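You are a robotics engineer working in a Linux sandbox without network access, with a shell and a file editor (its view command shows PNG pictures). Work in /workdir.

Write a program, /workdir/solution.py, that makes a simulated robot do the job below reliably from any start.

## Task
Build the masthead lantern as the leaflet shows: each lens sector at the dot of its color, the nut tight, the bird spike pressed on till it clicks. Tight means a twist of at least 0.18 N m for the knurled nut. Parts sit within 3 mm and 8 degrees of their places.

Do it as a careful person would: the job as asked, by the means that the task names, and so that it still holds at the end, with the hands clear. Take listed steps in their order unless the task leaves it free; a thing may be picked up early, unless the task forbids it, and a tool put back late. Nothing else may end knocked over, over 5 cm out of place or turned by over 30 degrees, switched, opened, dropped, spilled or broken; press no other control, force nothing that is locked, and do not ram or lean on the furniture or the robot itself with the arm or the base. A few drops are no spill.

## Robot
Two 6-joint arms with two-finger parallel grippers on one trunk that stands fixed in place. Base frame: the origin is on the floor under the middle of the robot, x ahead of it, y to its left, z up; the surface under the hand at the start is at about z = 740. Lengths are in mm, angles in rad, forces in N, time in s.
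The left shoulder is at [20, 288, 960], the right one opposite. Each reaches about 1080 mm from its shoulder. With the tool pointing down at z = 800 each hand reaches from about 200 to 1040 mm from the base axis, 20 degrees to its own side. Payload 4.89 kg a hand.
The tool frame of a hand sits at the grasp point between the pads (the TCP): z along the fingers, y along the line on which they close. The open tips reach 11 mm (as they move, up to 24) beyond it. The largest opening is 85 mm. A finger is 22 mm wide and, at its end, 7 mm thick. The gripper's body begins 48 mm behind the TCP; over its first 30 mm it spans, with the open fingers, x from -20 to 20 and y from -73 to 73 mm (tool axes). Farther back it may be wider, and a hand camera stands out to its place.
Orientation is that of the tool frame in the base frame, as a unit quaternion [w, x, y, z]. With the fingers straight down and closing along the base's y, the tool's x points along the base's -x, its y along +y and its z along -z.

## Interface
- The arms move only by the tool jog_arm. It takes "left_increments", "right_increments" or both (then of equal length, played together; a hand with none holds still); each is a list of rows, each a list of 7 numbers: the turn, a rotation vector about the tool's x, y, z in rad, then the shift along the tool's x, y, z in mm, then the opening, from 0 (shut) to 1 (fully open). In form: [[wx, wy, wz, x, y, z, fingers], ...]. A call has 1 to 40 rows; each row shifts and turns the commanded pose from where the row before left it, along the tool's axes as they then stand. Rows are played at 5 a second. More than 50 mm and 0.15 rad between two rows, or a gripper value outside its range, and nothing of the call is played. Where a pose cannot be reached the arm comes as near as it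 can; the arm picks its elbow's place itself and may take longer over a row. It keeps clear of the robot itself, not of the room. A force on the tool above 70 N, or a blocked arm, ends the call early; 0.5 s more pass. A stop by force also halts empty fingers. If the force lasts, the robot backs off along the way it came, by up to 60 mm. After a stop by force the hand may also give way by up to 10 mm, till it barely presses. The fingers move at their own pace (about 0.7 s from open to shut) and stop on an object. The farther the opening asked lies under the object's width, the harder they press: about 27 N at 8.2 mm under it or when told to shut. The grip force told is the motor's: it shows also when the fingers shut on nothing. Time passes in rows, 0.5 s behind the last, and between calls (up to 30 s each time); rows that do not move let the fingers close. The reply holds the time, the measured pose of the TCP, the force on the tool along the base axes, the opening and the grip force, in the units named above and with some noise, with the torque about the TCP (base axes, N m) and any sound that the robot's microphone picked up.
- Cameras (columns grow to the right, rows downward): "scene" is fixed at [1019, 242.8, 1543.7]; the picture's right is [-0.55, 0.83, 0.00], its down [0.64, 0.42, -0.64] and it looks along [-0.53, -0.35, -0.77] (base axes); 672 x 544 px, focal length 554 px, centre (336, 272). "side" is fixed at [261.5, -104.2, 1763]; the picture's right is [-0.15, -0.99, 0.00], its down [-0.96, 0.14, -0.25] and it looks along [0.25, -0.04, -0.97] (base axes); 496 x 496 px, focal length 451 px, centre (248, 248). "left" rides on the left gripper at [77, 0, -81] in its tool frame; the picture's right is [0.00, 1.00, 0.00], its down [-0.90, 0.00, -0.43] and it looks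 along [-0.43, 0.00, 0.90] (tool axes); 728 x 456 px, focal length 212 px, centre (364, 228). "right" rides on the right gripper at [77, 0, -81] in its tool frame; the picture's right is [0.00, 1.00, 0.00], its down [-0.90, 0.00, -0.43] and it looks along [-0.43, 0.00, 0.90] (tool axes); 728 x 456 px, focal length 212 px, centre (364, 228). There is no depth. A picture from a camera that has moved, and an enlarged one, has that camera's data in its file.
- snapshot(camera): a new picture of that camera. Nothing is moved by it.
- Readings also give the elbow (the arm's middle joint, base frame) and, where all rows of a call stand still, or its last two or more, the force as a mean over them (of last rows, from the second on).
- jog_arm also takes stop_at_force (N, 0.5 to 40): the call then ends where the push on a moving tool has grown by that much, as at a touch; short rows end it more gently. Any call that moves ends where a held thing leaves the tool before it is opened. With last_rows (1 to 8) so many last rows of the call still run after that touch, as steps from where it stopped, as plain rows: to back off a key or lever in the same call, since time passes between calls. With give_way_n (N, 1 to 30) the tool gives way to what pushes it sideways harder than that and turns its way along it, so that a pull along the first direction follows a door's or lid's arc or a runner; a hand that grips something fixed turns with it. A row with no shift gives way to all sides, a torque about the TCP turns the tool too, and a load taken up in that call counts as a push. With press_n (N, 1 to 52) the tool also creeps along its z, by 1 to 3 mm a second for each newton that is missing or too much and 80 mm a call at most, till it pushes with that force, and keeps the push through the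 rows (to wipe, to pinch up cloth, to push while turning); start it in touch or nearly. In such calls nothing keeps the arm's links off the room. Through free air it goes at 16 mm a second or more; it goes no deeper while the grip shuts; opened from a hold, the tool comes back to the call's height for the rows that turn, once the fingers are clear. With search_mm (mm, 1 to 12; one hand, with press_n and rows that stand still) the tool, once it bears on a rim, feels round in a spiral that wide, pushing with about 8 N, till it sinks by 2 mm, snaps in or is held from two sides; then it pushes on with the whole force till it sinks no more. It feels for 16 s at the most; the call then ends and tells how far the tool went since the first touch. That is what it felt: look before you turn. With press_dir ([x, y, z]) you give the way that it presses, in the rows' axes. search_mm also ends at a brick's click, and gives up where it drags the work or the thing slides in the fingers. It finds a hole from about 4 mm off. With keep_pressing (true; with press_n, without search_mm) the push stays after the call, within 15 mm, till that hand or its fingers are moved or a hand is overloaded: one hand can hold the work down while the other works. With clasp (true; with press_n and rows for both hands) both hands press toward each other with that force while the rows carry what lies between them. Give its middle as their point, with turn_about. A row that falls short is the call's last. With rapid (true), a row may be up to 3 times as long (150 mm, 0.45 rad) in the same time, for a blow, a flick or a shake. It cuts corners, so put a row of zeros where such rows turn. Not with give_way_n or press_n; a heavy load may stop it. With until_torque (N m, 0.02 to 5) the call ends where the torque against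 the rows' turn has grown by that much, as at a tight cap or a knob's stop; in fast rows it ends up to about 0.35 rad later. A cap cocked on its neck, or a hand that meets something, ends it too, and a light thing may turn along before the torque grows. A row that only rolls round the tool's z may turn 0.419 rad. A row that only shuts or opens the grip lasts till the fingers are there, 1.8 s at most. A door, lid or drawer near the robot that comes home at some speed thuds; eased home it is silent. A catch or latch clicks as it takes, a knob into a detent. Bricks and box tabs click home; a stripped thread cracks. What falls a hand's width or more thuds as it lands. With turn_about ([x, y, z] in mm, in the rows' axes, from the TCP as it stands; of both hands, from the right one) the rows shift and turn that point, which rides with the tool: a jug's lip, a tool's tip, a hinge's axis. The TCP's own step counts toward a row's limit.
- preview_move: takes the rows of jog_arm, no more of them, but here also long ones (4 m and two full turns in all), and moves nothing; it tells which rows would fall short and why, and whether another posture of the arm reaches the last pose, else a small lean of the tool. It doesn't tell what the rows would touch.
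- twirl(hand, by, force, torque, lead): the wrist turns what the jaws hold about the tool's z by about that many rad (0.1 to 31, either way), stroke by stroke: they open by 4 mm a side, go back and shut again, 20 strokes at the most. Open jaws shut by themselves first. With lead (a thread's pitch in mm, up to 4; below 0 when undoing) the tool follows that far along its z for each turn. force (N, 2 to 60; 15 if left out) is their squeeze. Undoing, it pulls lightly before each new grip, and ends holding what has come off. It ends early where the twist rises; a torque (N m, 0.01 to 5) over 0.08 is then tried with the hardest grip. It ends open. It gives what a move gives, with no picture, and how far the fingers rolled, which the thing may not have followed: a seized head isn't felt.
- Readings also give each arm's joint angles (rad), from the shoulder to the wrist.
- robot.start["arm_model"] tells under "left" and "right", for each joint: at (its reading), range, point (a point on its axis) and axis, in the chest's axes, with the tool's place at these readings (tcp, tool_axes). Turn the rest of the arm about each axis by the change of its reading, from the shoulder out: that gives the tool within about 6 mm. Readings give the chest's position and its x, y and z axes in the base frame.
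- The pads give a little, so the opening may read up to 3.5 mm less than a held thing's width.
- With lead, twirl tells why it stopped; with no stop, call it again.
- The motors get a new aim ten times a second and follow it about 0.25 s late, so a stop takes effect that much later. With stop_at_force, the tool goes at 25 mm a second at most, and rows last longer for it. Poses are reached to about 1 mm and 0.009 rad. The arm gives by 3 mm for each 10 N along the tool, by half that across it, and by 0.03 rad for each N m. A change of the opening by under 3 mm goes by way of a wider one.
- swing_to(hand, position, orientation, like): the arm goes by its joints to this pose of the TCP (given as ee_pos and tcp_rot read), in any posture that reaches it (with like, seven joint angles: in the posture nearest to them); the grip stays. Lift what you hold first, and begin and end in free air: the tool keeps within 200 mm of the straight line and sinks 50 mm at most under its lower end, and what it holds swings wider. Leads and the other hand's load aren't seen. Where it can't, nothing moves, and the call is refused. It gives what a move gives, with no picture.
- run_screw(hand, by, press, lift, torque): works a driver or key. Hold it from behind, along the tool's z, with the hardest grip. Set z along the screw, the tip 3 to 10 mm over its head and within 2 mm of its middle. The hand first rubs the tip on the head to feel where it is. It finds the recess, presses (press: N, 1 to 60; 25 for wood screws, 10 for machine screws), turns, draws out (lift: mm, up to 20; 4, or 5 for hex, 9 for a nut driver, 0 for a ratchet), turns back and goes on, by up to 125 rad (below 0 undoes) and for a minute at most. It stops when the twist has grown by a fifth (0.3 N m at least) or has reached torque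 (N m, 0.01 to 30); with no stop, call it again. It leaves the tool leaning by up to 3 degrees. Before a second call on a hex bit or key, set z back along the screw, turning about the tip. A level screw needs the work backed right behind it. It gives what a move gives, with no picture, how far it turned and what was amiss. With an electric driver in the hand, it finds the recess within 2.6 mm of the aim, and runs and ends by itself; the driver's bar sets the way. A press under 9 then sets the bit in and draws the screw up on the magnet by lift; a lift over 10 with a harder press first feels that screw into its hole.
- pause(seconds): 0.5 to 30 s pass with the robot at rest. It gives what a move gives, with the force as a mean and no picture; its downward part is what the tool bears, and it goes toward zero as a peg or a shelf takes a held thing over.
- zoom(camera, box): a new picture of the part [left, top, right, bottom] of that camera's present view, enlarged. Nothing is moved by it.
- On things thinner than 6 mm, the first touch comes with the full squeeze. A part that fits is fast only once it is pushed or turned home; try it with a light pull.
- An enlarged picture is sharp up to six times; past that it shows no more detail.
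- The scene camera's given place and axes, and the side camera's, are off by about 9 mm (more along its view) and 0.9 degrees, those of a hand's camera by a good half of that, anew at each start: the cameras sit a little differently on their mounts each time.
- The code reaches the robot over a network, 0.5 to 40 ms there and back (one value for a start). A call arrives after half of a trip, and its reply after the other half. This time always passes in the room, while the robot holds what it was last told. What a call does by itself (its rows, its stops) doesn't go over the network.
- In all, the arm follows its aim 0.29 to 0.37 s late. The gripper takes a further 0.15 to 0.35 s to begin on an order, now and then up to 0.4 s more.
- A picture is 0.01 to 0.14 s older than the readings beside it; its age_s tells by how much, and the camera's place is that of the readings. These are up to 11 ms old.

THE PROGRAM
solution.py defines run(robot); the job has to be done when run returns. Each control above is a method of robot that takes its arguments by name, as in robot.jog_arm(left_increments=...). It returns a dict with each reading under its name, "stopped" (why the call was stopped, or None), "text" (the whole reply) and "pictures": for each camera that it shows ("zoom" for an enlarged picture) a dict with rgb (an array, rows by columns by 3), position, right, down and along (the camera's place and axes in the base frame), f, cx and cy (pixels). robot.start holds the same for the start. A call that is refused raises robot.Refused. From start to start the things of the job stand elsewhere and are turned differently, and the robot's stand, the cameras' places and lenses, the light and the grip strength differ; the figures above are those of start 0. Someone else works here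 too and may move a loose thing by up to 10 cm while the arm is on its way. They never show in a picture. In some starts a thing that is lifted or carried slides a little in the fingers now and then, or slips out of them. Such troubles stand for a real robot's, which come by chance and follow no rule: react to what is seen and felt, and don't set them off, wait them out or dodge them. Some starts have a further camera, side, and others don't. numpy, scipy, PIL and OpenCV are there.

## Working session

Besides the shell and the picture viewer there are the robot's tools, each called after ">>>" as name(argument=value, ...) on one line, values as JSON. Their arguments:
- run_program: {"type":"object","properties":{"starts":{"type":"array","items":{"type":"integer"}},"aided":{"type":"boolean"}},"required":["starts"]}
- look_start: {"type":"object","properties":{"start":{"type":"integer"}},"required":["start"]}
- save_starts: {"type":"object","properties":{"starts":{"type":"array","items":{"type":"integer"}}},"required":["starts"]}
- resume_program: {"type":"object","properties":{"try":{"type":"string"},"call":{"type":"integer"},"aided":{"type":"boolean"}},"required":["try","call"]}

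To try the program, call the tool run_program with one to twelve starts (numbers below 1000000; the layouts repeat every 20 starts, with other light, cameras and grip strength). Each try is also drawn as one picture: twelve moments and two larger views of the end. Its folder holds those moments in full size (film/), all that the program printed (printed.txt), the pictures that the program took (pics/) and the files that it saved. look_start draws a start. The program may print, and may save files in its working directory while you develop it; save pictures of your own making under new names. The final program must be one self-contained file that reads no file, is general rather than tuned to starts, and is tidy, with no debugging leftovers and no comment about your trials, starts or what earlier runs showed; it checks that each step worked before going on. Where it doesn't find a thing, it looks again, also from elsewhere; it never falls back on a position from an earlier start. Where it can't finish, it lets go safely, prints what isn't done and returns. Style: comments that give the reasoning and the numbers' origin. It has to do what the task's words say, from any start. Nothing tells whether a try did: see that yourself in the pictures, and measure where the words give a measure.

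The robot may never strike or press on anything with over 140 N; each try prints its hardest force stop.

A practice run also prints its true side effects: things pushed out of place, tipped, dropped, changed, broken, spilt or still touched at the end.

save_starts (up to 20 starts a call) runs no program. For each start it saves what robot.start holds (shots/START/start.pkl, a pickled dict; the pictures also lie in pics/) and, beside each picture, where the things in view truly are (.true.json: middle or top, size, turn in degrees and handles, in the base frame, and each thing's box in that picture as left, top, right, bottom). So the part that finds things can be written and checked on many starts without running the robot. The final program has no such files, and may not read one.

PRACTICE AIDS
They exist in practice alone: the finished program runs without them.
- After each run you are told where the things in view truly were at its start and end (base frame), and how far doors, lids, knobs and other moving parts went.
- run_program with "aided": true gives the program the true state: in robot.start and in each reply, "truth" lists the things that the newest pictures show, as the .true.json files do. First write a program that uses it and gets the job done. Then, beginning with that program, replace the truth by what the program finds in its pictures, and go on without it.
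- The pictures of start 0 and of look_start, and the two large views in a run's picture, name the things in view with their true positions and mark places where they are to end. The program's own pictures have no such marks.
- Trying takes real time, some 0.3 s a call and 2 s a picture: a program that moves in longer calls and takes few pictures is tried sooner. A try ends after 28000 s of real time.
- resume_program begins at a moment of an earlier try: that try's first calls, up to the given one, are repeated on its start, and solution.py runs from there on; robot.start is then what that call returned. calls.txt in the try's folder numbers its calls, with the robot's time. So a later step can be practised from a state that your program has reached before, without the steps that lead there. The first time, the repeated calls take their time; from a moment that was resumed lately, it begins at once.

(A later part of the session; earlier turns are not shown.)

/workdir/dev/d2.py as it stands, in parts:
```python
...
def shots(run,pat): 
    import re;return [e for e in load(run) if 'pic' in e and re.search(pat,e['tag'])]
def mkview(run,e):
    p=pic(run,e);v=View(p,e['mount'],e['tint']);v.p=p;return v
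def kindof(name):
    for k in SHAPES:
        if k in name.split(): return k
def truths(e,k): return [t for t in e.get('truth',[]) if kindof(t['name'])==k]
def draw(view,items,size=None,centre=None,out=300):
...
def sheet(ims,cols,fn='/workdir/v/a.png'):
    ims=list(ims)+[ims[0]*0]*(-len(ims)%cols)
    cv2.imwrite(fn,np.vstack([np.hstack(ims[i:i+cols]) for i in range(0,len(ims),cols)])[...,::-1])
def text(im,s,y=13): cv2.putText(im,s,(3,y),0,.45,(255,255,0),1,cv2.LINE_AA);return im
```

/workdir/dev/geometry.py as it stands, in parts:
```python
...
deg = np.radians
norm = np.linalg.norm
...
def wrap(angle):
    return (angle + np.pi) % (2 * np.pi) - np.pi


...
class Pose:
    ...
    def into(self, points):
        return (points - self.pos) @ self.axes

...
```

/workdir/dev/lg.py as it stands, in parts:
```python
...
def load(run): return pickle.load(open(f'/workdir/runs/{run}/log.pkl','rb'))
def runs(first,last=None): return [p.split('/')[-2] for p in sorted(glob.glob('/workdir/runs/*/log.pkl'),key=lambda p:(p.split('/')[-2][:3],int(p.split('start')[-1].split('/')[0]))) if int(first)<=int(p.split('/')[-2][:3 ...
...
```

View /workdir/v/a.png

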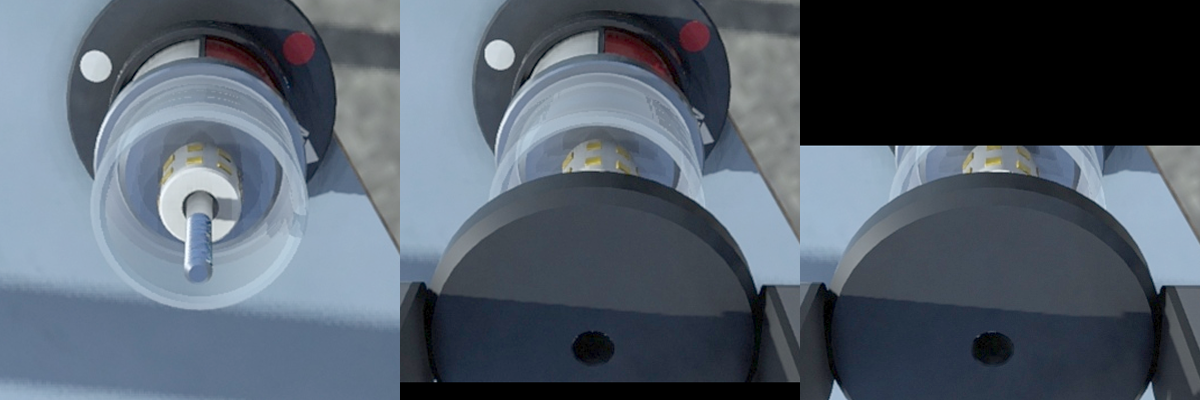

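```bash
cd /workdir/dev; cat > slides.py <<'E'
from d2 import *
import sys
def scan(run):
    out=[];held={}
    for e in load(run):
        if 'truth' not in e or 'left_width' not in e: continue
        for s in('left','right'):
            w,x,y,z=e[s+'_tcp_rot'];T=Pose(e[s+'_ee_pos'],Rotation.from_quat([x,y,z,w]).as_matrix())
            gripping=e[s+'_finger_force']>8 and e['call']!='twirl'
            if not gripping: held.pop(s,None);continue
            if s not in held:
                c=[t for t in e['truth'] if norm(T.into(np.array(t['centre']))-[0,0,25])<26 and kindof(t['name']) not in(None,'base')]
                if c and e[s+'_width']>8: t=c[0];held[s]=[t['name'],T.into(np.array(t['centre'])),e['t'],t['tilt'],wrap(deg(t['yaw'])-T.yaw),e[s+'_finger_force']]
                continue
            h=held[s];c=[t for t in e['truth'] if t['name']==h[0]]
            if not c: continue
            t=min(c,key=lambda t:norm(np.array(t['centre'])-T.pos));r=T.into(np.array(t['centre']));d=r-h[1];dy=np.degrees(wrap(deg(t['yaw'])-T.yaw-h[4]))
            if h[3]<10 and (norm(d)>2.2 or abs(t['tilt']-h[3])>3 or abs(dy)>5):
                out.append(f"{kindof(h[0])}+{e['t']-h[2]:.0f}s"+(f" LOST t{t['tilt']:.0f}" if e[s+'_width']<8 else f" {d.round(0)} t{t['tilt']:.0f} y{dy:.0f}")+f" F{h[5]:.0f}")
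                h[1],h[3],h[4]=r,t['tilt'],wrap(deg(t['yaw'])-T.yaw)
                if e[s+'_width']<8: held.pop(s)
    return out
for run in runs(*sys.argv[1:]):
    o=scan(run)
    if o: print(run,'; '.join(o)[:330])
E
python slides.py 16 24
```

```text
016_start1 white+3s [0. 1. 1.] t1 y10 F39; core+4s [ 0. -0.  0.] t0 y6 F38
018_start0 red+7s [-0.  1.  1.] t1 y-11 F27; green+5s [ 0. -1.  0.] t1 y12 F27; nut+2s LOST t180 F27
018_start3 core+5s [-0.  0. -1.] t0 y-14 F44
018_start5 core+9s [ 0. -0.  0.] t4 y2 F23
018_start7 nut+6s [-0. -2. -8.] t0 y-0 F27; nut+7s [-0. -0. -6.] t0 y-0 F27
018_start9 deck+2s LOST t0 F31
018_start12 nut+3s [-2. -0.  1.] t0 y0 F24; nut+6s [-0. -0. -8.] t0 y-0 F24; nut+7s [ 0. -0. -5.] t0 y0 F24
021_start30 green+8s LOST t96 F38
022_start35 driver+3s [ 1. -0.  0.] t0 y8 F33; green+4s LOST t90 F34
022_start39 hood+6s [-1. -0. -1.] t0 y-108 F36; hood+6s [ 1.  1. -1.] t0 y-108 F36; hood+6s [ 1.  0. -1.] t0 y-108 F36; hood+6s [-1. -1. -1.] t0 y-108 F36; hood+6s [ 1.  0. -1.] t0 y-108 F36; hood+6s [-0. -1. -1.] t0 y-108 F36; core+5s [ 1.  1. -1.] t0 y-150 F36; hood+9s [ 1. -0. -4.] t0 y57 F36; hood+1s [ 0. -0. -4.] t0 y0 F36
024_start26 hood+4s [-1. -0.  5.] t0 y0 F24
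024_start30 red+4s LOST t90 F39
024_start33 red+7s LOST t106 F38
024_start35 white+4s LOST t90 F33
024_start38 deck+3s LOST t0 F29; anchor+4s [-0. -0.  1.] t0 y6 F29; spike+4s [-1.  0. -3.] t0 y-1 F29
```

```bash
cd /workdir/dev; python lg.py 024_start33 272 440 '^N.*(plan|off|slipp)|take/(grip|touch)|put_down|70 N|held thing|tuck' red | cut -c1-175 | grep -v measure | head -44; python - <<'E'
from d2 import *
run='024_start33';ims=[]
S=shots(run,'^red:.*(check_seat|pick$)')
for e in [S[i] for i in (1,2,4,6,7,9)]:
    v=mkview(run,e);t=truths(e,'red')[0];c=np.array(t['centre'])
    ims.append(text(draw(v,[],75,c,300),f"{e['t'] if 't' in e else ''} {t['centre']} {t['foot_top_z']}"))
sheet(ims,3)
E
```

```text
277.9 red:lower_i r [665.2,-82.6,873.7] F[0.2,0.8,0.0] w0.0 row 5 : the held thing left the tool [842.0,-284.0,756.0] y51.0 t106
277.9 red: The red sector slipped from the fingers.
283.0 red:check_s red sector off 15.7
291.0 red:tuck/travel r [700.9,-102.3,836.6] F[-0.4,-0.4,-0.8] w0.0 [871.0,-291.0,746.0] y71.0 t90
292.8 red:tuck/touch r [700.4,-102.8,816.8] F[0.2,0.7,0.7] w0.0 [871.0,-291.0,746.0] y71.0 t90
296.2 red:tuck/touch r [679.3,-90.2,816.5] F[0.7,-0.1,-0.7] w0.0 [871.0,-291.0,746.0] y71.0 t90
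297.6 red:check_s/tuck r [700.5,-102.5,815.6] F[-0.1,0.7,-0.2] w0.0 [871.0,-291.0,746.0] y71.0 t90
300.2 red:check_s red sector off inf
305.3 red:check_s red sector off inf
311.4 red:check_s red sector off inf
316.0 red:check_s red sector off inf
331.1 red: #plan right [ 862. -289. 764.] [161. -45.] False
348.1 red:take/touch r [861.6,-287.8,764.8] F[-0.2,0.3,0.2] w57.2 [871.0,-291.0,746.0] y71.0 t90
349.9 red:take/grip r [861.9,-288.1,764.9] F[0.0,-0.5,-0.1] w40.2 [872.0,-291.0,747.0] y71.0 t90
354.3 red:put_dow/travel r [673.5,-113.7,924.6] F[0.1,-0.6,-0.2] w0.0 heard: thud | row 16 : the held thing left the tool [710.0,-24.0,746.0] y129.0 t90
354.3 red: The red sector slipped from the fingers.
361.4 red: #plan right [703. -26. 766.] [39. 30.] False
375.3 red:take/touch r [702.2,-26.8,796.5] F[1.2,0.6,3.5] w57.1 row 2 : [708.0,-22.0,746.0] y-51.0 t90
377.9 red: #plan right [703. -26. 766.] [38. 30.] False
389.4 red:take/touch r [701.5,-27.4,796.0] F[0.2,0.8,3.1] w57.1 row 3 : [708.0,-22.0,746.0] y-51.0 t90
392.0 red: #plan right [702. -26. 766.] [38. 30.] False
402.5 red:take/settle r [703.2,-26.3,799.1] F[-1.1,1.3,1.9] w57.1 stops so far: 1,the hardest at 70 N | row 3 : passed its limit at 70 N (the readings are from after the stop)
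403.5 red:take/touch r [703.2,-26.5,799.0] F[0.0,-0.3,0.3] w57.1 stops so far: 1,the hardest at 70 N | row 2 : [708.0,-22.0,746.0] y-51.0 t90
404.8 red:let_go/grip r [703.2,-26.6,799.1] F[0.3,0.1,1.2] w57.1 stops so far: 1,the hardest at 70 N [708.0,-22.0,746.0] y-51.0 t90
406.2 red:take/let_go r [693.9,-34.4,820.6] F[-0.7,-0.1,-0.5] w57.1 stops so far: 1,the hardest at 70 N [708.0,-22.0,746.0] y-51.0 t90
406.2 red: #plan right [703. -26. 766.] [38. 30.] False
411.1 red:pick/travel r [707.5,-21.8,835.6] F[0.1,0.8,0.5] w57.1 stops so far: 1,the hardest at 70 N [708.0,-22.0,746.0] y-51.0 t90
415.7 red:pick/travel r [702.5,-25.9,825.4] F[0.2,0.5,0.2] w57.1 stops so far: 1,the hardest at 70 N [708.0,-22.0,746.0] y-51.0 t90
416.9 red:take/settle r [701.2,-27.7,796.3] F[-6.7,-6.0,33.1] w57.1 stops so far: 1,the hardest at 70 N [708.0,-22.0,746.0] y-51.0 t90
417.9 red:take/touch r [701.8,-27.8,795.9] F[0.2,0.0,3.6] w57.1 stops so far: 1,the hardest at 70 N | row 2 : [708.0,-22.0,746.0] y-51.0 t90
419.1 red:let_go/grip r [702.0,-27.5,796.3] F[-0.2,1.6,4.1] w57.1 stops so far: 1,the hardest at 70 N [708.0,-22.0,746.0] y-51.0 t90
420.5 red:take/let_go r [692.7,-35.0,818.0] F[0.1,-0.8,-0.4] w57.1 stops so far: 1,the hardest at 70 N [708.0,-22.0,746.0] y-51.0 t90
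420.5 red: #plan right [703. -26. 766.] [38. 30.] False
426.2 red:pick/travel r [709.9,-22.3,836.6] F[-0.1,-0.4,0.1] w57.1 stops so far: 1,the hardest at 70 N [708.0,-22.0,746.0] y-51.0 t90
430.5 red:pick/travel r [702.2,-26.0,826.3] F[-0.4,0.0,0.1] w57.1 stops so far: 1,the hardest at 70 N [708.0,-22.0,746.0] y-51.0 t90
431.6 red:take/settle r [704.0,-26.0,799.2] F[0.6,-0.6,0.4] w57.1 stops so far: 2,the hardest at 70 N | row 3 : passed its limit at 70 N (the readings are from after the stop)
432.6 red:take/touch r [704.1,-26.2,799.1] F[1.2,0.6,-0.5] w57.1 stops so far: 2,the hardest at 70 N | row 3 : [708.0,-22.0,746.0] y-51.0 t90
433.8 red:let_go/grip r [703.4,-25.6,799.4] F[0.4,0.3,0.6] w57.1 stops so far: 2,the hardest at 70 N [708.0,-22.0,746.0] y-51.0 t90
435.2 red:take/let_go r [694.4,-33.6,821.1] F[-0.9,-0.8,0.5] w57.1 stops so far: 2,the hardest at 70 N [708.0,-22.0,746.0] y-51.0 t90
435.2 red: #plan right [703. -26. 766.] [38. 30.] False
```

View /workdir/v/a.png

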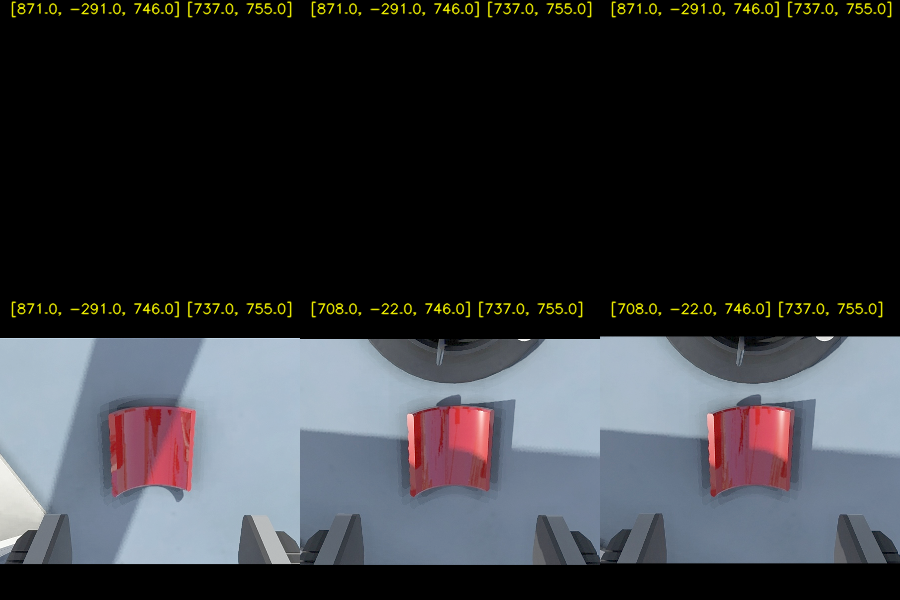

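```bash
cd /workdir/dev; wc -l *.py; cat geometry.py motion.py
```

```text
   172 aided1.py
     5 build.py
    37 cal0.py
    27 d2.py
    39 data.py
    69 devwrap.py
    24 dg.py
    67 fake.py
    82 geometry.py
   652 job.py
    17 lg.py
    90 lib0.py
    14 mont.py
   182 motion.py
   142 motion_old.py
    21 ortho.py
    23 proxy.py
    25 slides.py
    19 t_base.py
    29 t_cal.py
    18 t_col.py
    26 t_det.py
    32 t_held.py
    21 t_leaf.py
    24 t_map.py
    40 t_map2.py
    12 t_map3.py
    16 t_miss.py
     9 t_prof.py
    21 t_seat.py
    35 t_seat2.py
    33 t_sec.py
    28 t_stack.py
    29 t_tb.py
   398 vision.py
   378 vision_old.py
    32 x_nut.py
  2888 total
from dataclasses import dataclass
from functools import cache
from itertools import islice, product

import cv2
import numpy as np
from scipy.optimize import least_squares
from scipy.spatial import cKDTree
from scipy.spatial.transform import Rotation

UP = np.array([0.0, 0.0, 1.0])
deg = np.radians
norm = np.linalg.norm


class Trouble(Exception):
    """A step cannot be done, and trying again would not help."""


class Blocked(Trouble):
    """An arm did not get where it was sent."""


class Dropped(Exception):
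    """The part is no longer between the fingers."""


def spin(vector):
    return Rotation.from_rotvec(vector).as_matrix()


def rotvec(matrix):
    return Rotation.from_matrix(matrix).as_rotvec()


def heading(angle):
    return np.array([np.cos(angle), np.sin(angle), 0.0])


def wrap(angle):
    return (angle + np.pi) % (2 * np.pi) - np.pi


def apart(a, b):
    """Distance seen from above."""
    return norm(a[..., :2] - b[..., :2], axis=-1)


def grid(reach, step):
    ticks = np.arange(-int(reach / step), int(reach / step) + 1) * step
    return np.array(list(product(ticks, ticks, [0.0])))


class Pose:
    def __init__(self, pos, axes=np.eye(3)):
        self.pos, self.axes = np.array(pos, float), axes

    def __matmul__(self, other):
        return Pose(self.out(other.pos), self.axes @ other.axes)

    def out(self, points):
        return points @ self.axes.T + self.pos

    def into(self, points):
        return (points - self.pos) @ self.axes

    def inverse(self):
        return Pose(-self.pos @ self.axes, self.axes.T)

    def shifted(self, by):
        return Pose(self.pos + by, self.axes)

    def turned(self, by, about):
        turn = spin(by)
        return Pose(about + turn @ (self.pos - about), turn @ self.axes)

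    def angle_to(self, other):
        return norm(rotvec(self.axes.T @ other.axes))

    @property
    def yaw(self):
        return np.arctan2(self.axes[1, 0], self.axes[0, 0])
from geometry import *


def tool_axes(yaw, lean=0.0):
    """Fingers down, camera behind the heading `yaw`; `lean` swings the fingertips forward."""
    return spin(UP * yaw) @ np.diag([-1.0, 1.0, -1.0]) @ spin([0.0, -lean, 0.0])


def yaw_and_lean(axes):
    yaw = np.arctan2(-axes[0, 1], axes[1, 1])
    return yaw, np.arctan2(axes[:, 2] @ heading(yaw), -axes[2, 2])


def fingertip(width):
    """How far the tips reach past the TCP: they swing on a 57 mm link, from 24 mm shut to 11 mm open."""
    sine = width / 114.3 - 0.092
    return 24.3 - 57.15 * (1 - np.sqrt(1 - sine ** 2))


@cache
def gripper_hull(width):
    """Points that fill the fingers, their links, the body, the camera and the flange (tool frame)."""
    half = width / 2
    boxes = [(-11, 11, half, half + 13, -15, fingertip(width)),
             (-14, 14, half, 35 + 0.37 * width, -40, -15),
             (-20, 20, 0, 60 + 0.15 * width, -80, -48),
             (-52, 37, 0, 37, -120, -80),
             (37, 100, 0, 25, -120, -80),
             (-37, 37, 0, 37, -240, -120)]
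    points = np.vstack([list(product(*(np.linspace(a, b, int((b - a) / 15) + 2) for a, b in zip(box[::2], box[1::2]))))
                        for box in boxes])
    return np.vstack([points, points * [1, -1, 1]])


WRIST_HULL = grid(50, 25) - 55 * UP


def camera_pose(picture):
    left, _, right = np.linalg.svd(np.array([picture[key] for key in ("right", "down", "along")]).T)
    return Pose(picture["position"], left @ right)


class Arm:
    """One arm: where it is, where it was told to be, and the rows that take it elsewhere."""
    NEAREST, LONGEST = 310, 800

    def __init__(self, robot, side):
        self.robot, self.side = robot, side
        self.sign = 1 if side == "left" else -1
        start = robot.start
        self.pivot = np.add(start["chest position"],
                            np.array(start["arm_model"][side]["point"][0]) @ start["chest axes"])
        self.opening = 85.0
        self.read(start)
        self.aim = self.tool
        self.lens = start["pictures"][side]
        self.camera = self.tool.inverse() @ camera_pose(self.lens)
        self.mount, self.table_tint = np.zeros(6), np.zeros(2, np.float32)

    def read(self, reply):
        w, x, y, z = reply[self.side + "_tcp_rot"]
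        self.tool = Pose(reply[self.side + "_ee_pos"], Rotation.from_quat([x, y, z, w]).as_matrix())
        self.force = np.array(reply[self.side + "_force"])
        self.width = reply[self.side + "_width"]
        self.stopped, self.text = reply["stopped"], reply["text"]

    def out_to_wrist(self, tool):
        return (tool.pos - 242 * tool.axes[:, 2] - self.pivot) * [1, 1, 0]

    def azimuth(self, tool):
        out = self.out_to_wrist(tool)
        return np.arctan2(out[1], out[0]) + self.sign * np.arcsin(min(1, 134 / norm(out)))

    def posture(self, tool):
        """The end of the forearm, the stretch to it from the shoulder, and the roll of the last joint."""
        across = heading(self.azimuth(tool) + np.pi / 2)
        link = np.cross(tool.axes[:, 2], across)
        link /= norm(link)
        wrist = tool.pos - 242 * tool.axes[:, 2] - 100 * link
        stretch = norm(np.cross(wrist - self.pivot, across))
        return wrist, stretch, np.arctan2(tool.axes[:, 1] @ link, -tool.axes[:, 0] @ link)

    def reaches(self, tool):
        _, stretch, roll = self.posture(tool)
        return norm(self.out_to_wrist(tool)) > self.NEAREST - 5 and stretch < self.LONGEST and abs(roll) < 2.9

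    def hull(self, tool, opening):
        wrist = self.posture(tool)[0]
        return np.vstack([tool.out(gripper_hull(opening)), wrist + WRIST_HULL])

    def within_reach(self, tool):
        """The pose, moved straight toward the shoulder or away from it as far as the arm's reach asks."""
        out = self.out_to_wrist(tool)
        return tool.shifted(out / norm(out) * (max(0, self.NEAREST - norm(out))
                                               - 1.3 * max(0, self.posture(tool)[1] - self.LONGEST + 5)))

    def between(self, begin, end, step, turn=0.13):
        """Poses after `begin` up to `end`, turning the way that doesn't wind the last joint to its stop."""
        angles, rests = [], []
        for pose in (begin, end):
            yaw, lean = yaw_and_lean(pose.axes)
            middle = self.azimuth(pose) if begin.angle_to(end) > 0.15 or not angles else angles[0][0]
            angles.append(np.array([middle + wrap(yaw - middle), lean]))
            rests.append(rotvec(tool_axes(yaw, lean).T @ pose.axes))
        count = 1 + int(max(norm(end.pos - begin.pos) / step,
                            (norm(angles[1] - angles[0]) + norm(rests[1] - rests[0])) / turn))
        return [Pose(pos, tool_axes(*angle) @ spin(rest)) for pos, angle, rest in
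                zip(*(np.linspace(*ends, count + 1)[1:] for ends in ((begin.pos, end.pos), angles, rests)))]

    def rows(self, poses):
        steps = [a.inverse() @ b for a, b in zip([self.aim] + poses, poses)]
        return [[round(float(v), 6) for v in (*rotvec(s.axes), *s.pos, self.opening / 85)] for s in steps]

    def can_visit(self, tools):
        """Ask the robot itself, which also knows its body and the other arm."""
        poses = [self.aim]
        for tool in tools:
            poses += [self.within_reach(pose) for pose in self.between(poses[-1], tool, 200, 0.6)[:-1]] + [tool]
        try:
            reply = self.robot.preview_move(**{self.side + "_increments": self.rows(poses[1:])})
        except self.robot.Refused:
            return True
        return "fall short" not in reply["text"]

    def play(self, poses, **options):
        """One row for each pose. True if none was stopped and the hand is where it was sent."""
        for first in range(0, len(poses), 40):
            some = poses[first:first + 40]
            self.read(self.robot.jog_arm(**{self.side + "_increments": self.rows(some)}, **options))
            self.aim = some[-1]
            miss = max(norm(self.tool.pos - self.aim.pos), 100 * self.tool.angle_to(self.aim))
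            if self.stopped or miss > 1.8:
                self.aim = self.tool
            if self.stopped or miss > 6:
                return False
        return True

    def move(self, *corners, step=40.0, **options):
        poses = [self.aim]
        for corner in corners:
            poses += self.between(poses[-1], corner, step)
        return self.play(poses[1:] + poses[-1:], **options)

    def touch(self, by, force, step=5.0):
        """Move straight till something pushes back with this force. True if the move was stopped."""
        begin = self.aim
        self.move(begin.shifted(by), step=step, stop_at_force=force)
        if self.stopped:
            self.aim = begin.shifted(by * ((self.tool.pos - begin.pos) @ by) / (by @ by))
        return bool(self.stopped)

    def settle(self, tool, point):
        """Bring `point` (tool frame) right over its place. The joints stick, so each try comes from 5 mm above."""
        arrived = self.move(tool)
        for _ in range(3):
            error = tool.out(point) - self.tool.out(point)
            if not arrived or norm(error * [1, 1, 0.6]) < 0.5:
                break
            aim = self.aim.shifted(0.3 * error)
            arrived = self.move(aim.shifted(5 * UP), aim.shifted(5 * UP), aim)
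        return arrived

    def twirl(self, **options):
        try:
            reply = self.robot.twirl(hand=self.side, **options)
        except self.robot.Refused:
            reply = self.robot.pause(seconds=0.5)
        self.read(reply)
        self.aim, self.opening = self.tool, max(self.width, 34)
        return reply

    def grip(self, opening):
        self.opening = float(np.clip(opening, 0, 85))
        self.play([self.aim] * 3)

    def picture(self, point, reach):
        """An enlarged picture of what lies within `reach` mm of the point."""
        seen = (self.tool @ self.camera).into(point)
        half = np.array(self.lens["rgb"].shape[1::-1]) / 2
        box = half * np.clip(reach * self.lens["f"] / seen[2] / half[1], 1 / 6, 1)
        middle = np.clip([self.lens["cx"], self.lens["cy"]] + self.lens["f"] * seen[:2] / seen[2], box, 2 * half - box)
        return self.robot.zoom(camera=self.side, box=[*map(float, middle - box), *map(float, middle + box)])["pictures"]["zoom"]
```

```bash
cd /workdir/dev; cat vision.py
```

```text
from motion import *

def circle(radius, z, centre=(0.0, 0.0), half=np.pi):
    count = max(20, int(2 * half * radius / 1.5))
    angle = (np.arange(count) + 0.5) / count * 2 * half - half
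    cos, sin = np.cos(angle), np.sin(angle)
    return np.c_[centre[0] + radius * cos, centre[1] + radius * sin, z + 0 * cos, -sin, cos, 0 * cos]

def line(a, b):
    length = norm(np.subtract(b, a))
    points = np.linspace(a, b, int(length / 1.5) + 4)[1:-1]
    return np.c_[points, np.tile(np.subtract(b, a) / length, (len(points), 1))]

class Shape:
    """A body of revolution, or a slice of one, given by its section as (radius, height) corners."""

    def __init__(self, section, half=np.pi, marks=(), rims=None):
        section = np.array(section, float)
        self.radius, self.height = section.max(0)
        self.half = half
        self.sides = list(zip(section, np.roll(section, -1, 0))) if rims is None else []
        self.solid = np.zeros((int(self.height * 5) + 3, int(self.radius * 5) + 3), np.uint8)
        cv2.fillPoly(self.solid, [np.round(section * 5 + [0, 1]).astype(np.int32)], 1)
        self.solid = cv2.erode(self.solid, np.ones((3, 3), np.uint8))
        self.rims = [(r, z) for r, z in (section if rims is None else rims) if r > 0]
        edges = [circle(r, z, half=half) for r, z in self.rims]
        self.middle = np.array([0.0, 0.0, self.height / 2])
        if half < np.pi:
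            self.middle[0] = (self.radius + section[:, 0].min() * np.cos(half)) / 2
            edges += [line(heading(end) * a[0] + UP * a[1], heading(end) * b[0] + UP * b[1])
                      for a, b in self.sides for end in (-half, half)]
        self.edges = np.vstack(edges + list(marks))
        self.hull = np.vstack([circle(r, z, half=half)[:, :3] for r, z in section])
        rows, columns = np.nonzero(self.solid)
        some = np.linspace(0, len(rows) - 1, 60).astype(int)
        angle = (np.arange(60) * 0.618 % 1 * 2 - 1) * half
        self.body = np.c_[columns[some] * np.cos(angle), columns[some] * np.sin(angle), rows[some] - 1] / 5

    def contains(self, points):
        x, y, z = np.moveaxis(points, -1, 0)
        row = np.clip(np.round(z * 5 + 1), 0, self.solid.shape[0] - 1).astype(int)
        column = np.clip(np.round(np.hypot(x, y) * 5), 0, self.solid.shape[1] - 1).astype(int)
        return (self.solid[row, column] > 0) & (np.abs(np.arctan2(y, x)) < self.half - 0.01 * (self.half < np.pi))

    def outline(self, eye):
        """Points and directions of the edges that can be seen from `eye` (the shape's own frame)."""
        edges = [self.edges]
        for a, b in self.sides:
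            run, rise = b - a
            if rise > 2:
                cosine = (a[0] + run / rise * (eye[2] - a[1])) / (np.hypot(*eye[:2]) + 1e-9)
                for angle in np.arccos(cosine) * np.array([-1, 1]) if abs(cosine) < 1 else ():
                    angle = wrap(angle + np.arctan2(eye[1], eye[0]))
                    if abs(angle) <= self.half:
                        edges.append(line(heading(angle) * a[0] + UP * a[1], heading(angle) * b[0] + UP * b[1]))
        edges = np.vstack(edges)
        return edges[~self.contains(sight_lines(edges, eye, np.geomspace(1, 70, 36))).any(1)]

def sight_lines(edges, eye, lengths):
    rays = eye - edges[:, :3]
    return edges[:, None, :3] + (rays / norm(rays, axis=1, keepdims=True))[:, None] * lengths[:, None]

class Stack:
    """Several (shape, pose) that move as one and hide each other."""
    middle = np.zeros(3)

    def __init__(self, pieces):
        self.pieces = pieces

    def outline(self, eye):
        parts = []
        for shape, pose in self.pieces:
            edges = shape.outline(pose.into(eye))
            edges = np.c_[pose.out(edges[:, :3]), edges[:, 3:] @ pose.axes.T]
            for other, place in self.pieces:
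                if other is not shape or place is not pose:
                    edges = edges[~other.contains(place.into(sight_lines(edges, eye, np.arange(1, 120, 2.5)))).any(1)]
            parts.append(edges)
        return np.vstack(parts)

def sample(image, pixels):
    flat = pixels.reshape(-1, pixels.shape[-2], 2).astype(np.float32)
    values = np.concatenate([cv2.remap(image, flat[i:i + 30000], None, cv2.INTER_LINEAR)
                             for i in range(0, len(flat), 30000)])
    return values.reshape(pixels.shape[:-1] + image.shape[2:])

def doubled(vectors):
    """A direction and its opposite are the same edge, so they are compared at twice their angle."""
    x, y = np.moveaxis(vectors, -1, 0)
    return np.stack([x * x - y * y, 2 * x * y], -1) / (x * x + y * y + 1e-12)[..., None]

TINT = np.float32([[-1, 0, 1], [-0.5, 1, -0.5]]) + np.float32([[0.26], [-0.055]]) / 3

class View:
    """A picture with its camera and its edges."""

    def __init__(self, picture, mount, table_tint):
        self.nominal = camera_pose(picture)
        self.remount(mount)
        self.focal, self.centre = picture["f"], np.array([picture["cx"], picture["cy"]]) - 0.5
        self.colour = cv2.GaussianBlur(np.log(picture["rgb"].astype(np.float32) + 12), (0, 0), 1.0)
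        self.tint = self.colour @ TINT.T - table_tint
        dx, dy = (cv2.Sobel(self.colour, cv2.CV_32F, *order, scale=1 / 8) for order in ((1, 0), (0, 1)))
        strongest = np.argmax(dx ** 2 + dy ** 2, axis=2)[..., None]
        dx, dy = (np.take_along_axis(d, strongest, 2)[..., 0] for d in (dx, dy))
        slope = np.hypot(dx, dy)
        floor = max(2.5 * np.median(slope), 0.006)
        rows, columns = np.nonzero(cv2.Canny((dx * 1e4).astype(np.int16), (dy * 1e4).astype(np.int16),
                                             floor * 1e4, floor * 2e4, L2gradient=True))
        across = np.c_[dx[rows, columns], dy[rows, columns]] / slope[rows, columns, None]
        pixels = np.c_[columns, rows]
        before, at, after = sample(slope, pixels[:, None] + across[:, None] * [[-1], [0], [1]]).T
        shift = np.clip((after - before) / (2 * (2 * at - before - after) + 1e-9), -0.6, 0.6)
        self.points, self.along = pixels + across * shift[:, None], across[:, ::-1] * [1, -1]
        self.slants = doubled(self.along)
        self.field = np.zeros(slope.shape + (2,), np.float32)
        self.field[rows, columns] = self.slants
        self.cache = {}
        self.middle = np.array(slope.shape[::-1]) / 2

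    def remount(self, mount):
        self.camera = self.nominal @ Pose(mount[:3], spin(mount[3:]))

    def project(self, points):
        seen = self.camera.into(points)
        return self.centre + self.focal * seen[..., :2] / np.maximum(seen[..., 2:], 1)

    def hit(self, pixels, z):
        rays = (pixels - self.centre) / self.focal @ self.camera.axes.T[:2] + self.camera.axes[:, 2]
        return self.camera.pos + rays * (z - self.camera.pos[2]) / np.minimum(rays[..., 2:], -0.01)

    def shows(self, pixels, border=2):
        return ((pixels > border) & (pixels < np.array(self.field.shape[1::-1]) - 1 - border)).all(-1)

    def scale(self, point):
        return self.focal / self.camera.into(point)[2]

    def trace(self, shape, pose):
        edges = shape.outline(pose.into(self.camera.pos))
        points = pose.out(edges[:, :3])
        pixels = self.project(points)
        along = self.project(points + 0.1 * edges[:, 3:] @ pose.axes.T) - pixels
        length = norm(along, axis=1)
        keep = length > 0.025 * self.scale(pose.pos)
        return points[keep], pixels[keep], along[keep] / length[keep, None]

    def nearest(self, pixels, along, reach):
        """For each outline point, the nearest edge that runs the same way within some 20 degrees."""
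        if reach not in self.cache:
            self.cache[reach] = cKDTree(np.c_[self.points, self.slants * reach * 1.4])
        distance, index = self.cache[reach].query(np.c_[pixels, doubled(along) * reach * 1.4],
                                                  distance_upper_bound=reach)
        found = np.isfinite(distance)
        return found, self.points[index[found]]

def fit(view, shape, pose, freedom, reaches=(5, 3, 2, 1.5)):
    """Pull the outline onto the picture's edges. The rows of `freedom` are the likely errors (shift, turn)."""
    gone = np.zeros(len(freedom))
    for reach in reaches:
        points, pixels, along = view.trace(shape, pose)
        middle = pose.out(shape.middle)
        normal = along[:, ::-1] * [1, -1]
        moves = freedom[:, None, :3] + np.cross(freedom[:, None, 3:], points - middle)
        slopes = ((view.project(points + 0.01 * moves) - pixels) * normal).sum(-1).T * 100
        step = np.zeros(len(freedom))
        for _ in range(4):
            found, edge = view.nearest(pixels + normal * (slopes @ step)[:, None], along, reach)
            gap, slope = ((edge - pixels[found]) * normal[found]).sum(1), slopes[found]
            weight = 0.3 / (1 + ((gap - slope @ step) / (0.4 * reach)) ** 2)
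            step = np.linalg.solve((slope.T * weight) @ slope + np.eye(len(step)), (slope.T * weight) @ gap - gone)
        gone += step
        twist = step @ freedom
        pose = pose.turned(twist[3:], middle).shifted(twist[:3])
    return pose, support(view, shape, pose)

def support(view, shape, pose):
    """The share of the outline that lies on edges."""
    _, pixels, along = view.trace(shape, pose)
    return view.nearest(pixels, along, 1.5)[0].mean()

def sweep(view, shape, pose, shifts, blur):
    """How well the outline lies on edges after each of the shifts; `blur` in mm."""
    points, _, along = view.trace(shape, pose)
    some = np.linspace(0, len(points) - 1, 80).astype(int)
    sigma = max(1.0, blur * view.scale(pose.pos))
    if ("field", round(sigma)) not in view.cache:
        view.cache["field", round(sigma)] = cv2.GaussianBlur(view.field, (0, 0), round(sigma)) * round(sigma) * 2.5
    values = sample(view.cache["field", round(sigma)], view.project(points[some] + shifts[:, None]))
    return np.minimum((values * doubled(along[some])).sum(-1), 1).mean(1)

def best_of(view, shape, poses, reach, step):
    """The pose and level shift, out of all those given, whose outline lies best on edges."""
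    shifts = grid(reach, step)
    scores = np.array([sweep(view, shape, pose, shifts, 0.7 * step) for pose in poses])
    which, where = np.unravel_index(np.argmax(scores), scores.shape)
    return poses[which].shifted(shifts[where]), scores[which, where]

def freedom(x=0, y=0, z=0, tilt=0, yaw=0):
    return np.diag([x, y, z, tilt, tilt, yaw]).astype(float)

DOTS = dict(red=deg(56.25), green=deg(-56.25), white=np.pi)
def mirrored(half, height):
    """A section whose upper half is the mirror image of the lower one, given from outside to inside."""
    outer, inner = half
    return (outer + [(r, height - z) for r, z in outer[::-1]]
            + [(r, height - z) for r, z in inner] + inner[::-1])

LENS = [(25.2, 0), (26, 1.2)], [(23.6, 0), (22.5, 1.5)]
SHAPES = dict(
    base=Shape([(0, 0), (46, 0), (46, 6), (30, 6), (30, 22), (26, 22), (26, 59), (0, 59)], rims=[(45.6, 5.5)],
               marks=[circle(5, 6.4, 38 * heading(a)) for a in DOTS.values()]),
    driver=Shape(mirrored(([(14, 0), (15, 1.3)], [(4.5, 0), (3.3, 1.2)]), 22), marks=[circle(7, 22), circle(9, 22)]),
    core=Shape(mirrored(([(9.5, 0), (10, 0.7)], [(4.5, 0), (3.3, 1.2)]), 22)),
    deck=Shape(mirrored(([(20.1, 0), (22, 1.9), (22, 5), (28.4, 5), (29, 5.7)], [(4.5, 0), (3.4, 1.3)]), 19)),
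    anchor=Shape(mirrored(LENS, 33)),
    hood=Shape([(20.1, 0), (22, 1.9), (22, 5), (28.4, 5), (29, 5.7), (29, 12), (27, 14), (3.4, 14), (3.4, 1.3), (4.5, 0)]),
    nut=Shape(mirrored(([(12.3, 0), (13, 1)], [(3.5, 0)]), 11)),
    spike=Shape([(9, 0), (9, 14.3), (7.5, 15.8), (3.2, 15.8), (1.1, 52), (0, 52), (0, 0)]),
    red=Shape(mirrored(LENS, 44), deg(52.7)),
    white=Shape(mirrored(LENS, 44), deg(64)))
SHAPES["green"] = SHAPES["red"]
ONE_WAY_UP = "driver", "hood", "spike"
DOT = Shape([(0, 0), (1, 0), (1, 1), (0, 1)], rims=[(5, 0)])
ROD = Shape([(0, 0), (3, 0), (3, 124), (0, 124)])
SHAPES["base"].body = circle(41, 6)[:, :3]

TINTS = dict(base=(-0.9, -0.12, -0.06, 0.15), hood=(-0.7, -0.12, -0.06, 0.12), driver=(0.3, 2, -0.2, 0.2),
             core=(-0.45, -0.08, -0.1, 0.12), spike=(-0.4, -0.08, -0.06, 0.06), white=(-0.3, -0.04, -0.08, 0.05),
             anchor=(-0.2, 0.03, -0.06, 0.05), deck=(-0.35, 0.45, -0.1, 0.05),
             nut=(-2.5, -0.6, 0.12, 0.6), red=(-3, -0.35, -1.5, -0.15), green=(-0.4, 1, 0.12, 2))
DOT_SHAPE = Shape([(0, 0), (30, 0), (30, 22), (26, 22), (26, 59), (0, 59)], rims=[],
                  marks=[circle(5, 6.4, 38 * heading(a)) for a in DOTS.values()])

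def tinted(tint, kind):
    low, high, least, most = TINTS[kind]
    return (tint[..., 0] > low) & (tint[..., 0] < high) & (tint[..., 1] > least) & (tint[..., 1] < most)

def bare(tint):
    return (np.abs(tint) < [0.1, 0.05]).all(-1)

def blobs(view, kind, table_z):
    """Middle pixel and size in mm of each patch of this kind's tint that stands out from the table around it."""
    scale = view.scale(view.hit(view.middle, table_z))
    if "foreground" not in view.cache:
        small = cv2.resize(view.tint, None, fx=0.2 / scale, fy=0.2 / scale, interpolation=cv2.INTER_AREA)
        table = bare(small).astype(np.float32)
        share = cv2.GaussianBlur(table, (0, 0), 6)
        around = cv2.GaussianBlur(small * table[..., None], (0, 0), 6) / (share[..., None] + 0.02)
        around, share = (cv2.resize(a, view.tint.shape[1::-1]) for a in (around, share))
        differs = norm(cv2.GaussianBlur(view.tint, (0, 0), 0.6 * scale) - around, axis=2)
        view.cache["foreground"] = (differs > 0.045) & (share > 0.2)
    mask = (view.cache["foreground"] & tinted(view.tint, kind)).astype(np.uint8)
    mask = cv2.morphologyEx(mask, cv2.MORPH_CLOSE, np.ones((int(4 * scale) | 1,) * 2, np.uint8))
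    for left, top, wide, high, area in cv2.connectedComponentsWithStats(mask)[2][1:]:
        if area > 30 * scale ** 2 and 10 < max(wide, high) / scale < 110:
            yield np.array([left + wide / 2, top + high / 2]), max(wide, high) / scale

def ring_centres(view, shape, pose, table_z):
    """Hough vote: every edge points at the two places where the axis would be if it were one of the shape's rims."""
    cell, cells = 1.5, 600
    corner = view.hit(view.middle, table_z)[:2] - cell * cells / 2
    votes = np.zeros(cells * cells)
    for radius, z in shape.rims:
        z = table_z + pose.out(UP * z)[2]
        points = view.hit(view.points, z)[:, :2]
        along = view.hit(view.points + view.along, z)[:, :2] - points
        length = norm(along, axis=1)
        for side in (-radius, radius):
            index = np.round((points + along[:, ::-1] * [side, -side] / length[:, None] - corner) / cell).astype(int)
            inside = ((index >= 0) & (index < cells)).all(1)
            votes += np.bincount(index[inside] @ [cells, 1], length[inside], cells * cells)
    votes = cv2.GaussianBlur(votes.reshape(cells, cells), (0, 0), 1.2)
    peaks = np.argwhere((votes == cv2.dilate(votes, np.ones((9, 9)))) & (votes > 0))
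    peaks = peaks[np.argsort(-votes[tuple(peaks.T)])]
    return np.c_[corner + cell * peaks, np.full(len(peaks), table_z)]

def surrounded(view, spot, radius):
    """Parts stand on bare table; the parts printed on the leaflet have paper around them."""
    pixels = view.project(spot + circle(radius + 12, 0)[:, :3])
    shown = view.shows(pixels)
    return (bare(sample(view.tint, pixels)) & shown).sum() > 0.4 * max(shown.sum(), len(shown) / 2)

def resting(kind, fallen):
    """The ways a part can lie on a table, its middle over the origin, each with the turns worth trying."""
    shape = SHAPES[kind]
    around = deg(np.arange(0, 360, 10))
    ways = [(0, 0, around if shape.half < np.pi else [0])]
    if fallen and shape.half < np.pi:
        ways += [(-np.pi / 2, 0, around[:18])] + [(np.pi / 2, roll, around[:18]) for roll in (0, -0.2, 0.2)]
    elif fallen:
        ways += [(np.pi, 0, [0])] * (kind in ONE_WAY_UP and kind != "spike") + [(np.pi / 2, 0, around)]
    for pitch, roll, turns in ways:
        axes = spin([0, pitch, 0]) @ spin(UP * roll)
        middle = axes @ shape.middle * bool(pitch)
        pose = Pose([-middle[0], -middle[1], -(shape.hull @ axes[2]).min()], axes)
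        yield [pose.turned(UP * turn, 0 * UP) for turn in turns]

def settle_on_table(view, kind, pose):
    """The pose refined, and its support (0 if the colour is wrong)."""
    shape = SHAPES[kind]
    turns = shape.half < np.pi or abs(pose.axes[2, 2]) < 0.9
    middle = pose.out(shape.middle)
    pose, _ = best_of(view, shape, [pose.turned(UP * turn, middle) for turn in deg(np.arange(-8, 9, 2) if turns else [0])], 2, 0.5)
    free = freedom(2, 2, yaw=0.1 * turns)
    if shape.half < np.pi and pose.axes[2, 0] < -0.5:
        free[3] = 0.1 * np.r_[pose.axes @ np.cross(UP, shape.middle), pose.axes[:, 2]]
    pose, share = fit(view, shape, pose, free)
    pixels = view.project(pose.out(shape.body))
    pixels = pixels[view.shows(pixels)]
    return pose, share * (len(pixels) > 30 and tinted(np.median(sample(view.tint, pixels), axis=0), kind))

def turn_to_dots(view, pose, reach):
    """Turn the base till its dots lie on red, green and white patches; also tells about how many do."""
    yaws = pose.yaw + np.arange(-reach, reach, deg(1))
    angles = yaws[:, None] + list(DOTS.values())
    points = pose.pos + 6.4 * UP + 38 * np.stack([np.cos(angles), np.sin(angles), 0 * angles], -1)
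    pixels = view.project(points[:, :, None] + grid(3.5, 1.75))
    tint = sample(view.tint, pixels)
    flange = np.percentile(sample(view.colour, view.project(pose.out(SHAPES["base"].body))).mean(-1), 35)
    white = (sample(view.colour, pixels[:, 2]).mean(-1) > flange + 0.6) & (np.abs(tint[:, 2, :, 1]) < 0.12)
    seen = np.stack([tinted(tint[:, 0], "red"), tinted(tint[:, 1], "green"), white], 1) & view.shows(pixels)
    score = seen.mean(2) @ [1, 1, 0.8]
    best = np.flatnonzero(score > score.max() - 0.05)
    return Pose(pose.pos, spin(UP * yaws[best[len(best) // 2]])), score.max()

def locate_dots(view, base):
    """Each dot that shows clearly: the view, the dot's place on the base and its pixel."""
    for angle in DOTS.values():
        place = 38 * heading(angle) + 6.3 * UP
        pose, share = fit(view, DOT, Pose(base.out(place)), freedom(2, 2), (5, 3, 2))
        if share > 0.7:
            yield view, place, view.project(pose.pos)

def adjust(seen):
    """From (view, base as it appears there): the camera's mounting error, the base's true pose, and the misfit in mm."""
    def unpack(unknowns):
        for view, _ in seen:
            view.remount(unknowns[:6])
        return Pose(unknowns[6:9], spin(UP * unknowns[9]))

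    def misfit(unknowns):
        base = unpack(unknowns)
        errors = [(view.project(base.out(place)) - pixel) / view.scale(base.out(place)) for view, place, pixel in dots]
        return [*np.ravel(errors) / 0.1, *unknowns[:3] / 4, *unknowns[3:6] / 0.01]

    unknowns = [0] * 6 + [*seen[0][1].pos, seen[0][1].yaw]
    for _ in range(2):
        dots = [dot for view, base in seen for dot in locate_dots(view, base)]
        if len(dots) < 12:
            return None, None, np.inf
        best = least_squares(misfit, unknowns, x_scale=[1] * 3 + [0.01] * 3 + [1] * 3 + [0.01], loss="soft_l1")
        unknowns, base = best.x, unpack(best.x)
        seen = [(view, base) for view, _ in seen]
    return unknowns[:6], base, 0.1 * np.percentile(np.abs(best.fun[:-6]), 85)

def candidates(view, kind, poses, table_z, allowed):
    """Spots worth a closer look, each with the poses to try there and how far off it may be."""
    shape = SHAPES[kind]
    if abs(poses[0].axes[2, 2]) < 0.9:
        middle = poses[0].out(shape.middle)[2]
        for pixel, size in blobs(view, kind, table_z):
            spot = view.hit(pixel, table_z + middle) - UP * middle
            if allowed(spot) and surrounded(view, spot, shape.radius):
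                yield spot, poses, abs(size / 2 - shape.radius) + 10
        return
    bodies = np.array([pose.out(shape.body) for pose in poses])
    for spot in ring_centres(view, shape, poses[0], table_z)[:100]:
        share = tinted(sample(view.tint, view.project(spot + bodies)), kind).mean(1)
        likely = [poses[i] for i in np.argsort(-share)[:8] if share[i] > 0.35]
        if likely and allowed(likely[0].out(shape.middle) + spot) and surrounded(view, spot, shape.radius):
            yield spot, likely, 3

def detect(view, kind, table_z, fallen=False, allowed=lambda spot: True):
    """Every (support, pose) at which a part of this kind may be resting on the table, the best first."""
    shape, found = SHAPES[kind], []
    for way in resting(kind, fallen):
        for spot, poses, reach in islice(candidates(view, kind, way, table_z, allowed), 5):
            pose, score = best_of(view, shape, [pose.shifted(spot) for pose in poses], reach, 1.5)
            if score > 0.15:
                pose, share = settle_on_table(view, kind, pose)
                if share > 0.3:
                    found.append((share - 0.1 * (pose.axes[2, 2] < -0.9), pose))
    return sorted(found, key=lambda item: -item[0])


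def detect_base(view, table_z, allowed=lambda spot: True):
    """The best (support, pose) of the base, or None. The camera may sit a centimetre off along its view, so
    several distances are tried."""
    shape, found = SHAPES["base"], []
    for z in table_z + np.array([0, -6, 6, -12, 12]):
        for spot, _, _ in islice(candidates(view, "base", [Pose(0 * UP)], z, allowed), 2):
            pose, _ = fit(view, shape, Pose(spot), freedom(2, 2, 2))
            pose, dots = turn_to_dots(view, pose, np.pi)
            if dots > 0.7:
                pose, share = fit(view, shape, pose, freedom(2, 2, 2, yaw=0.05), (8, 5, 3, 2, 1.5))
                found.append((share * min(1, turn_to_dots(view, pose, deg(4))[1] / 1.5), pose))
    best = max(found, key=lambda hit: hit[0], default=(0, None))
    return best if best[0] > 0.3 else None
```

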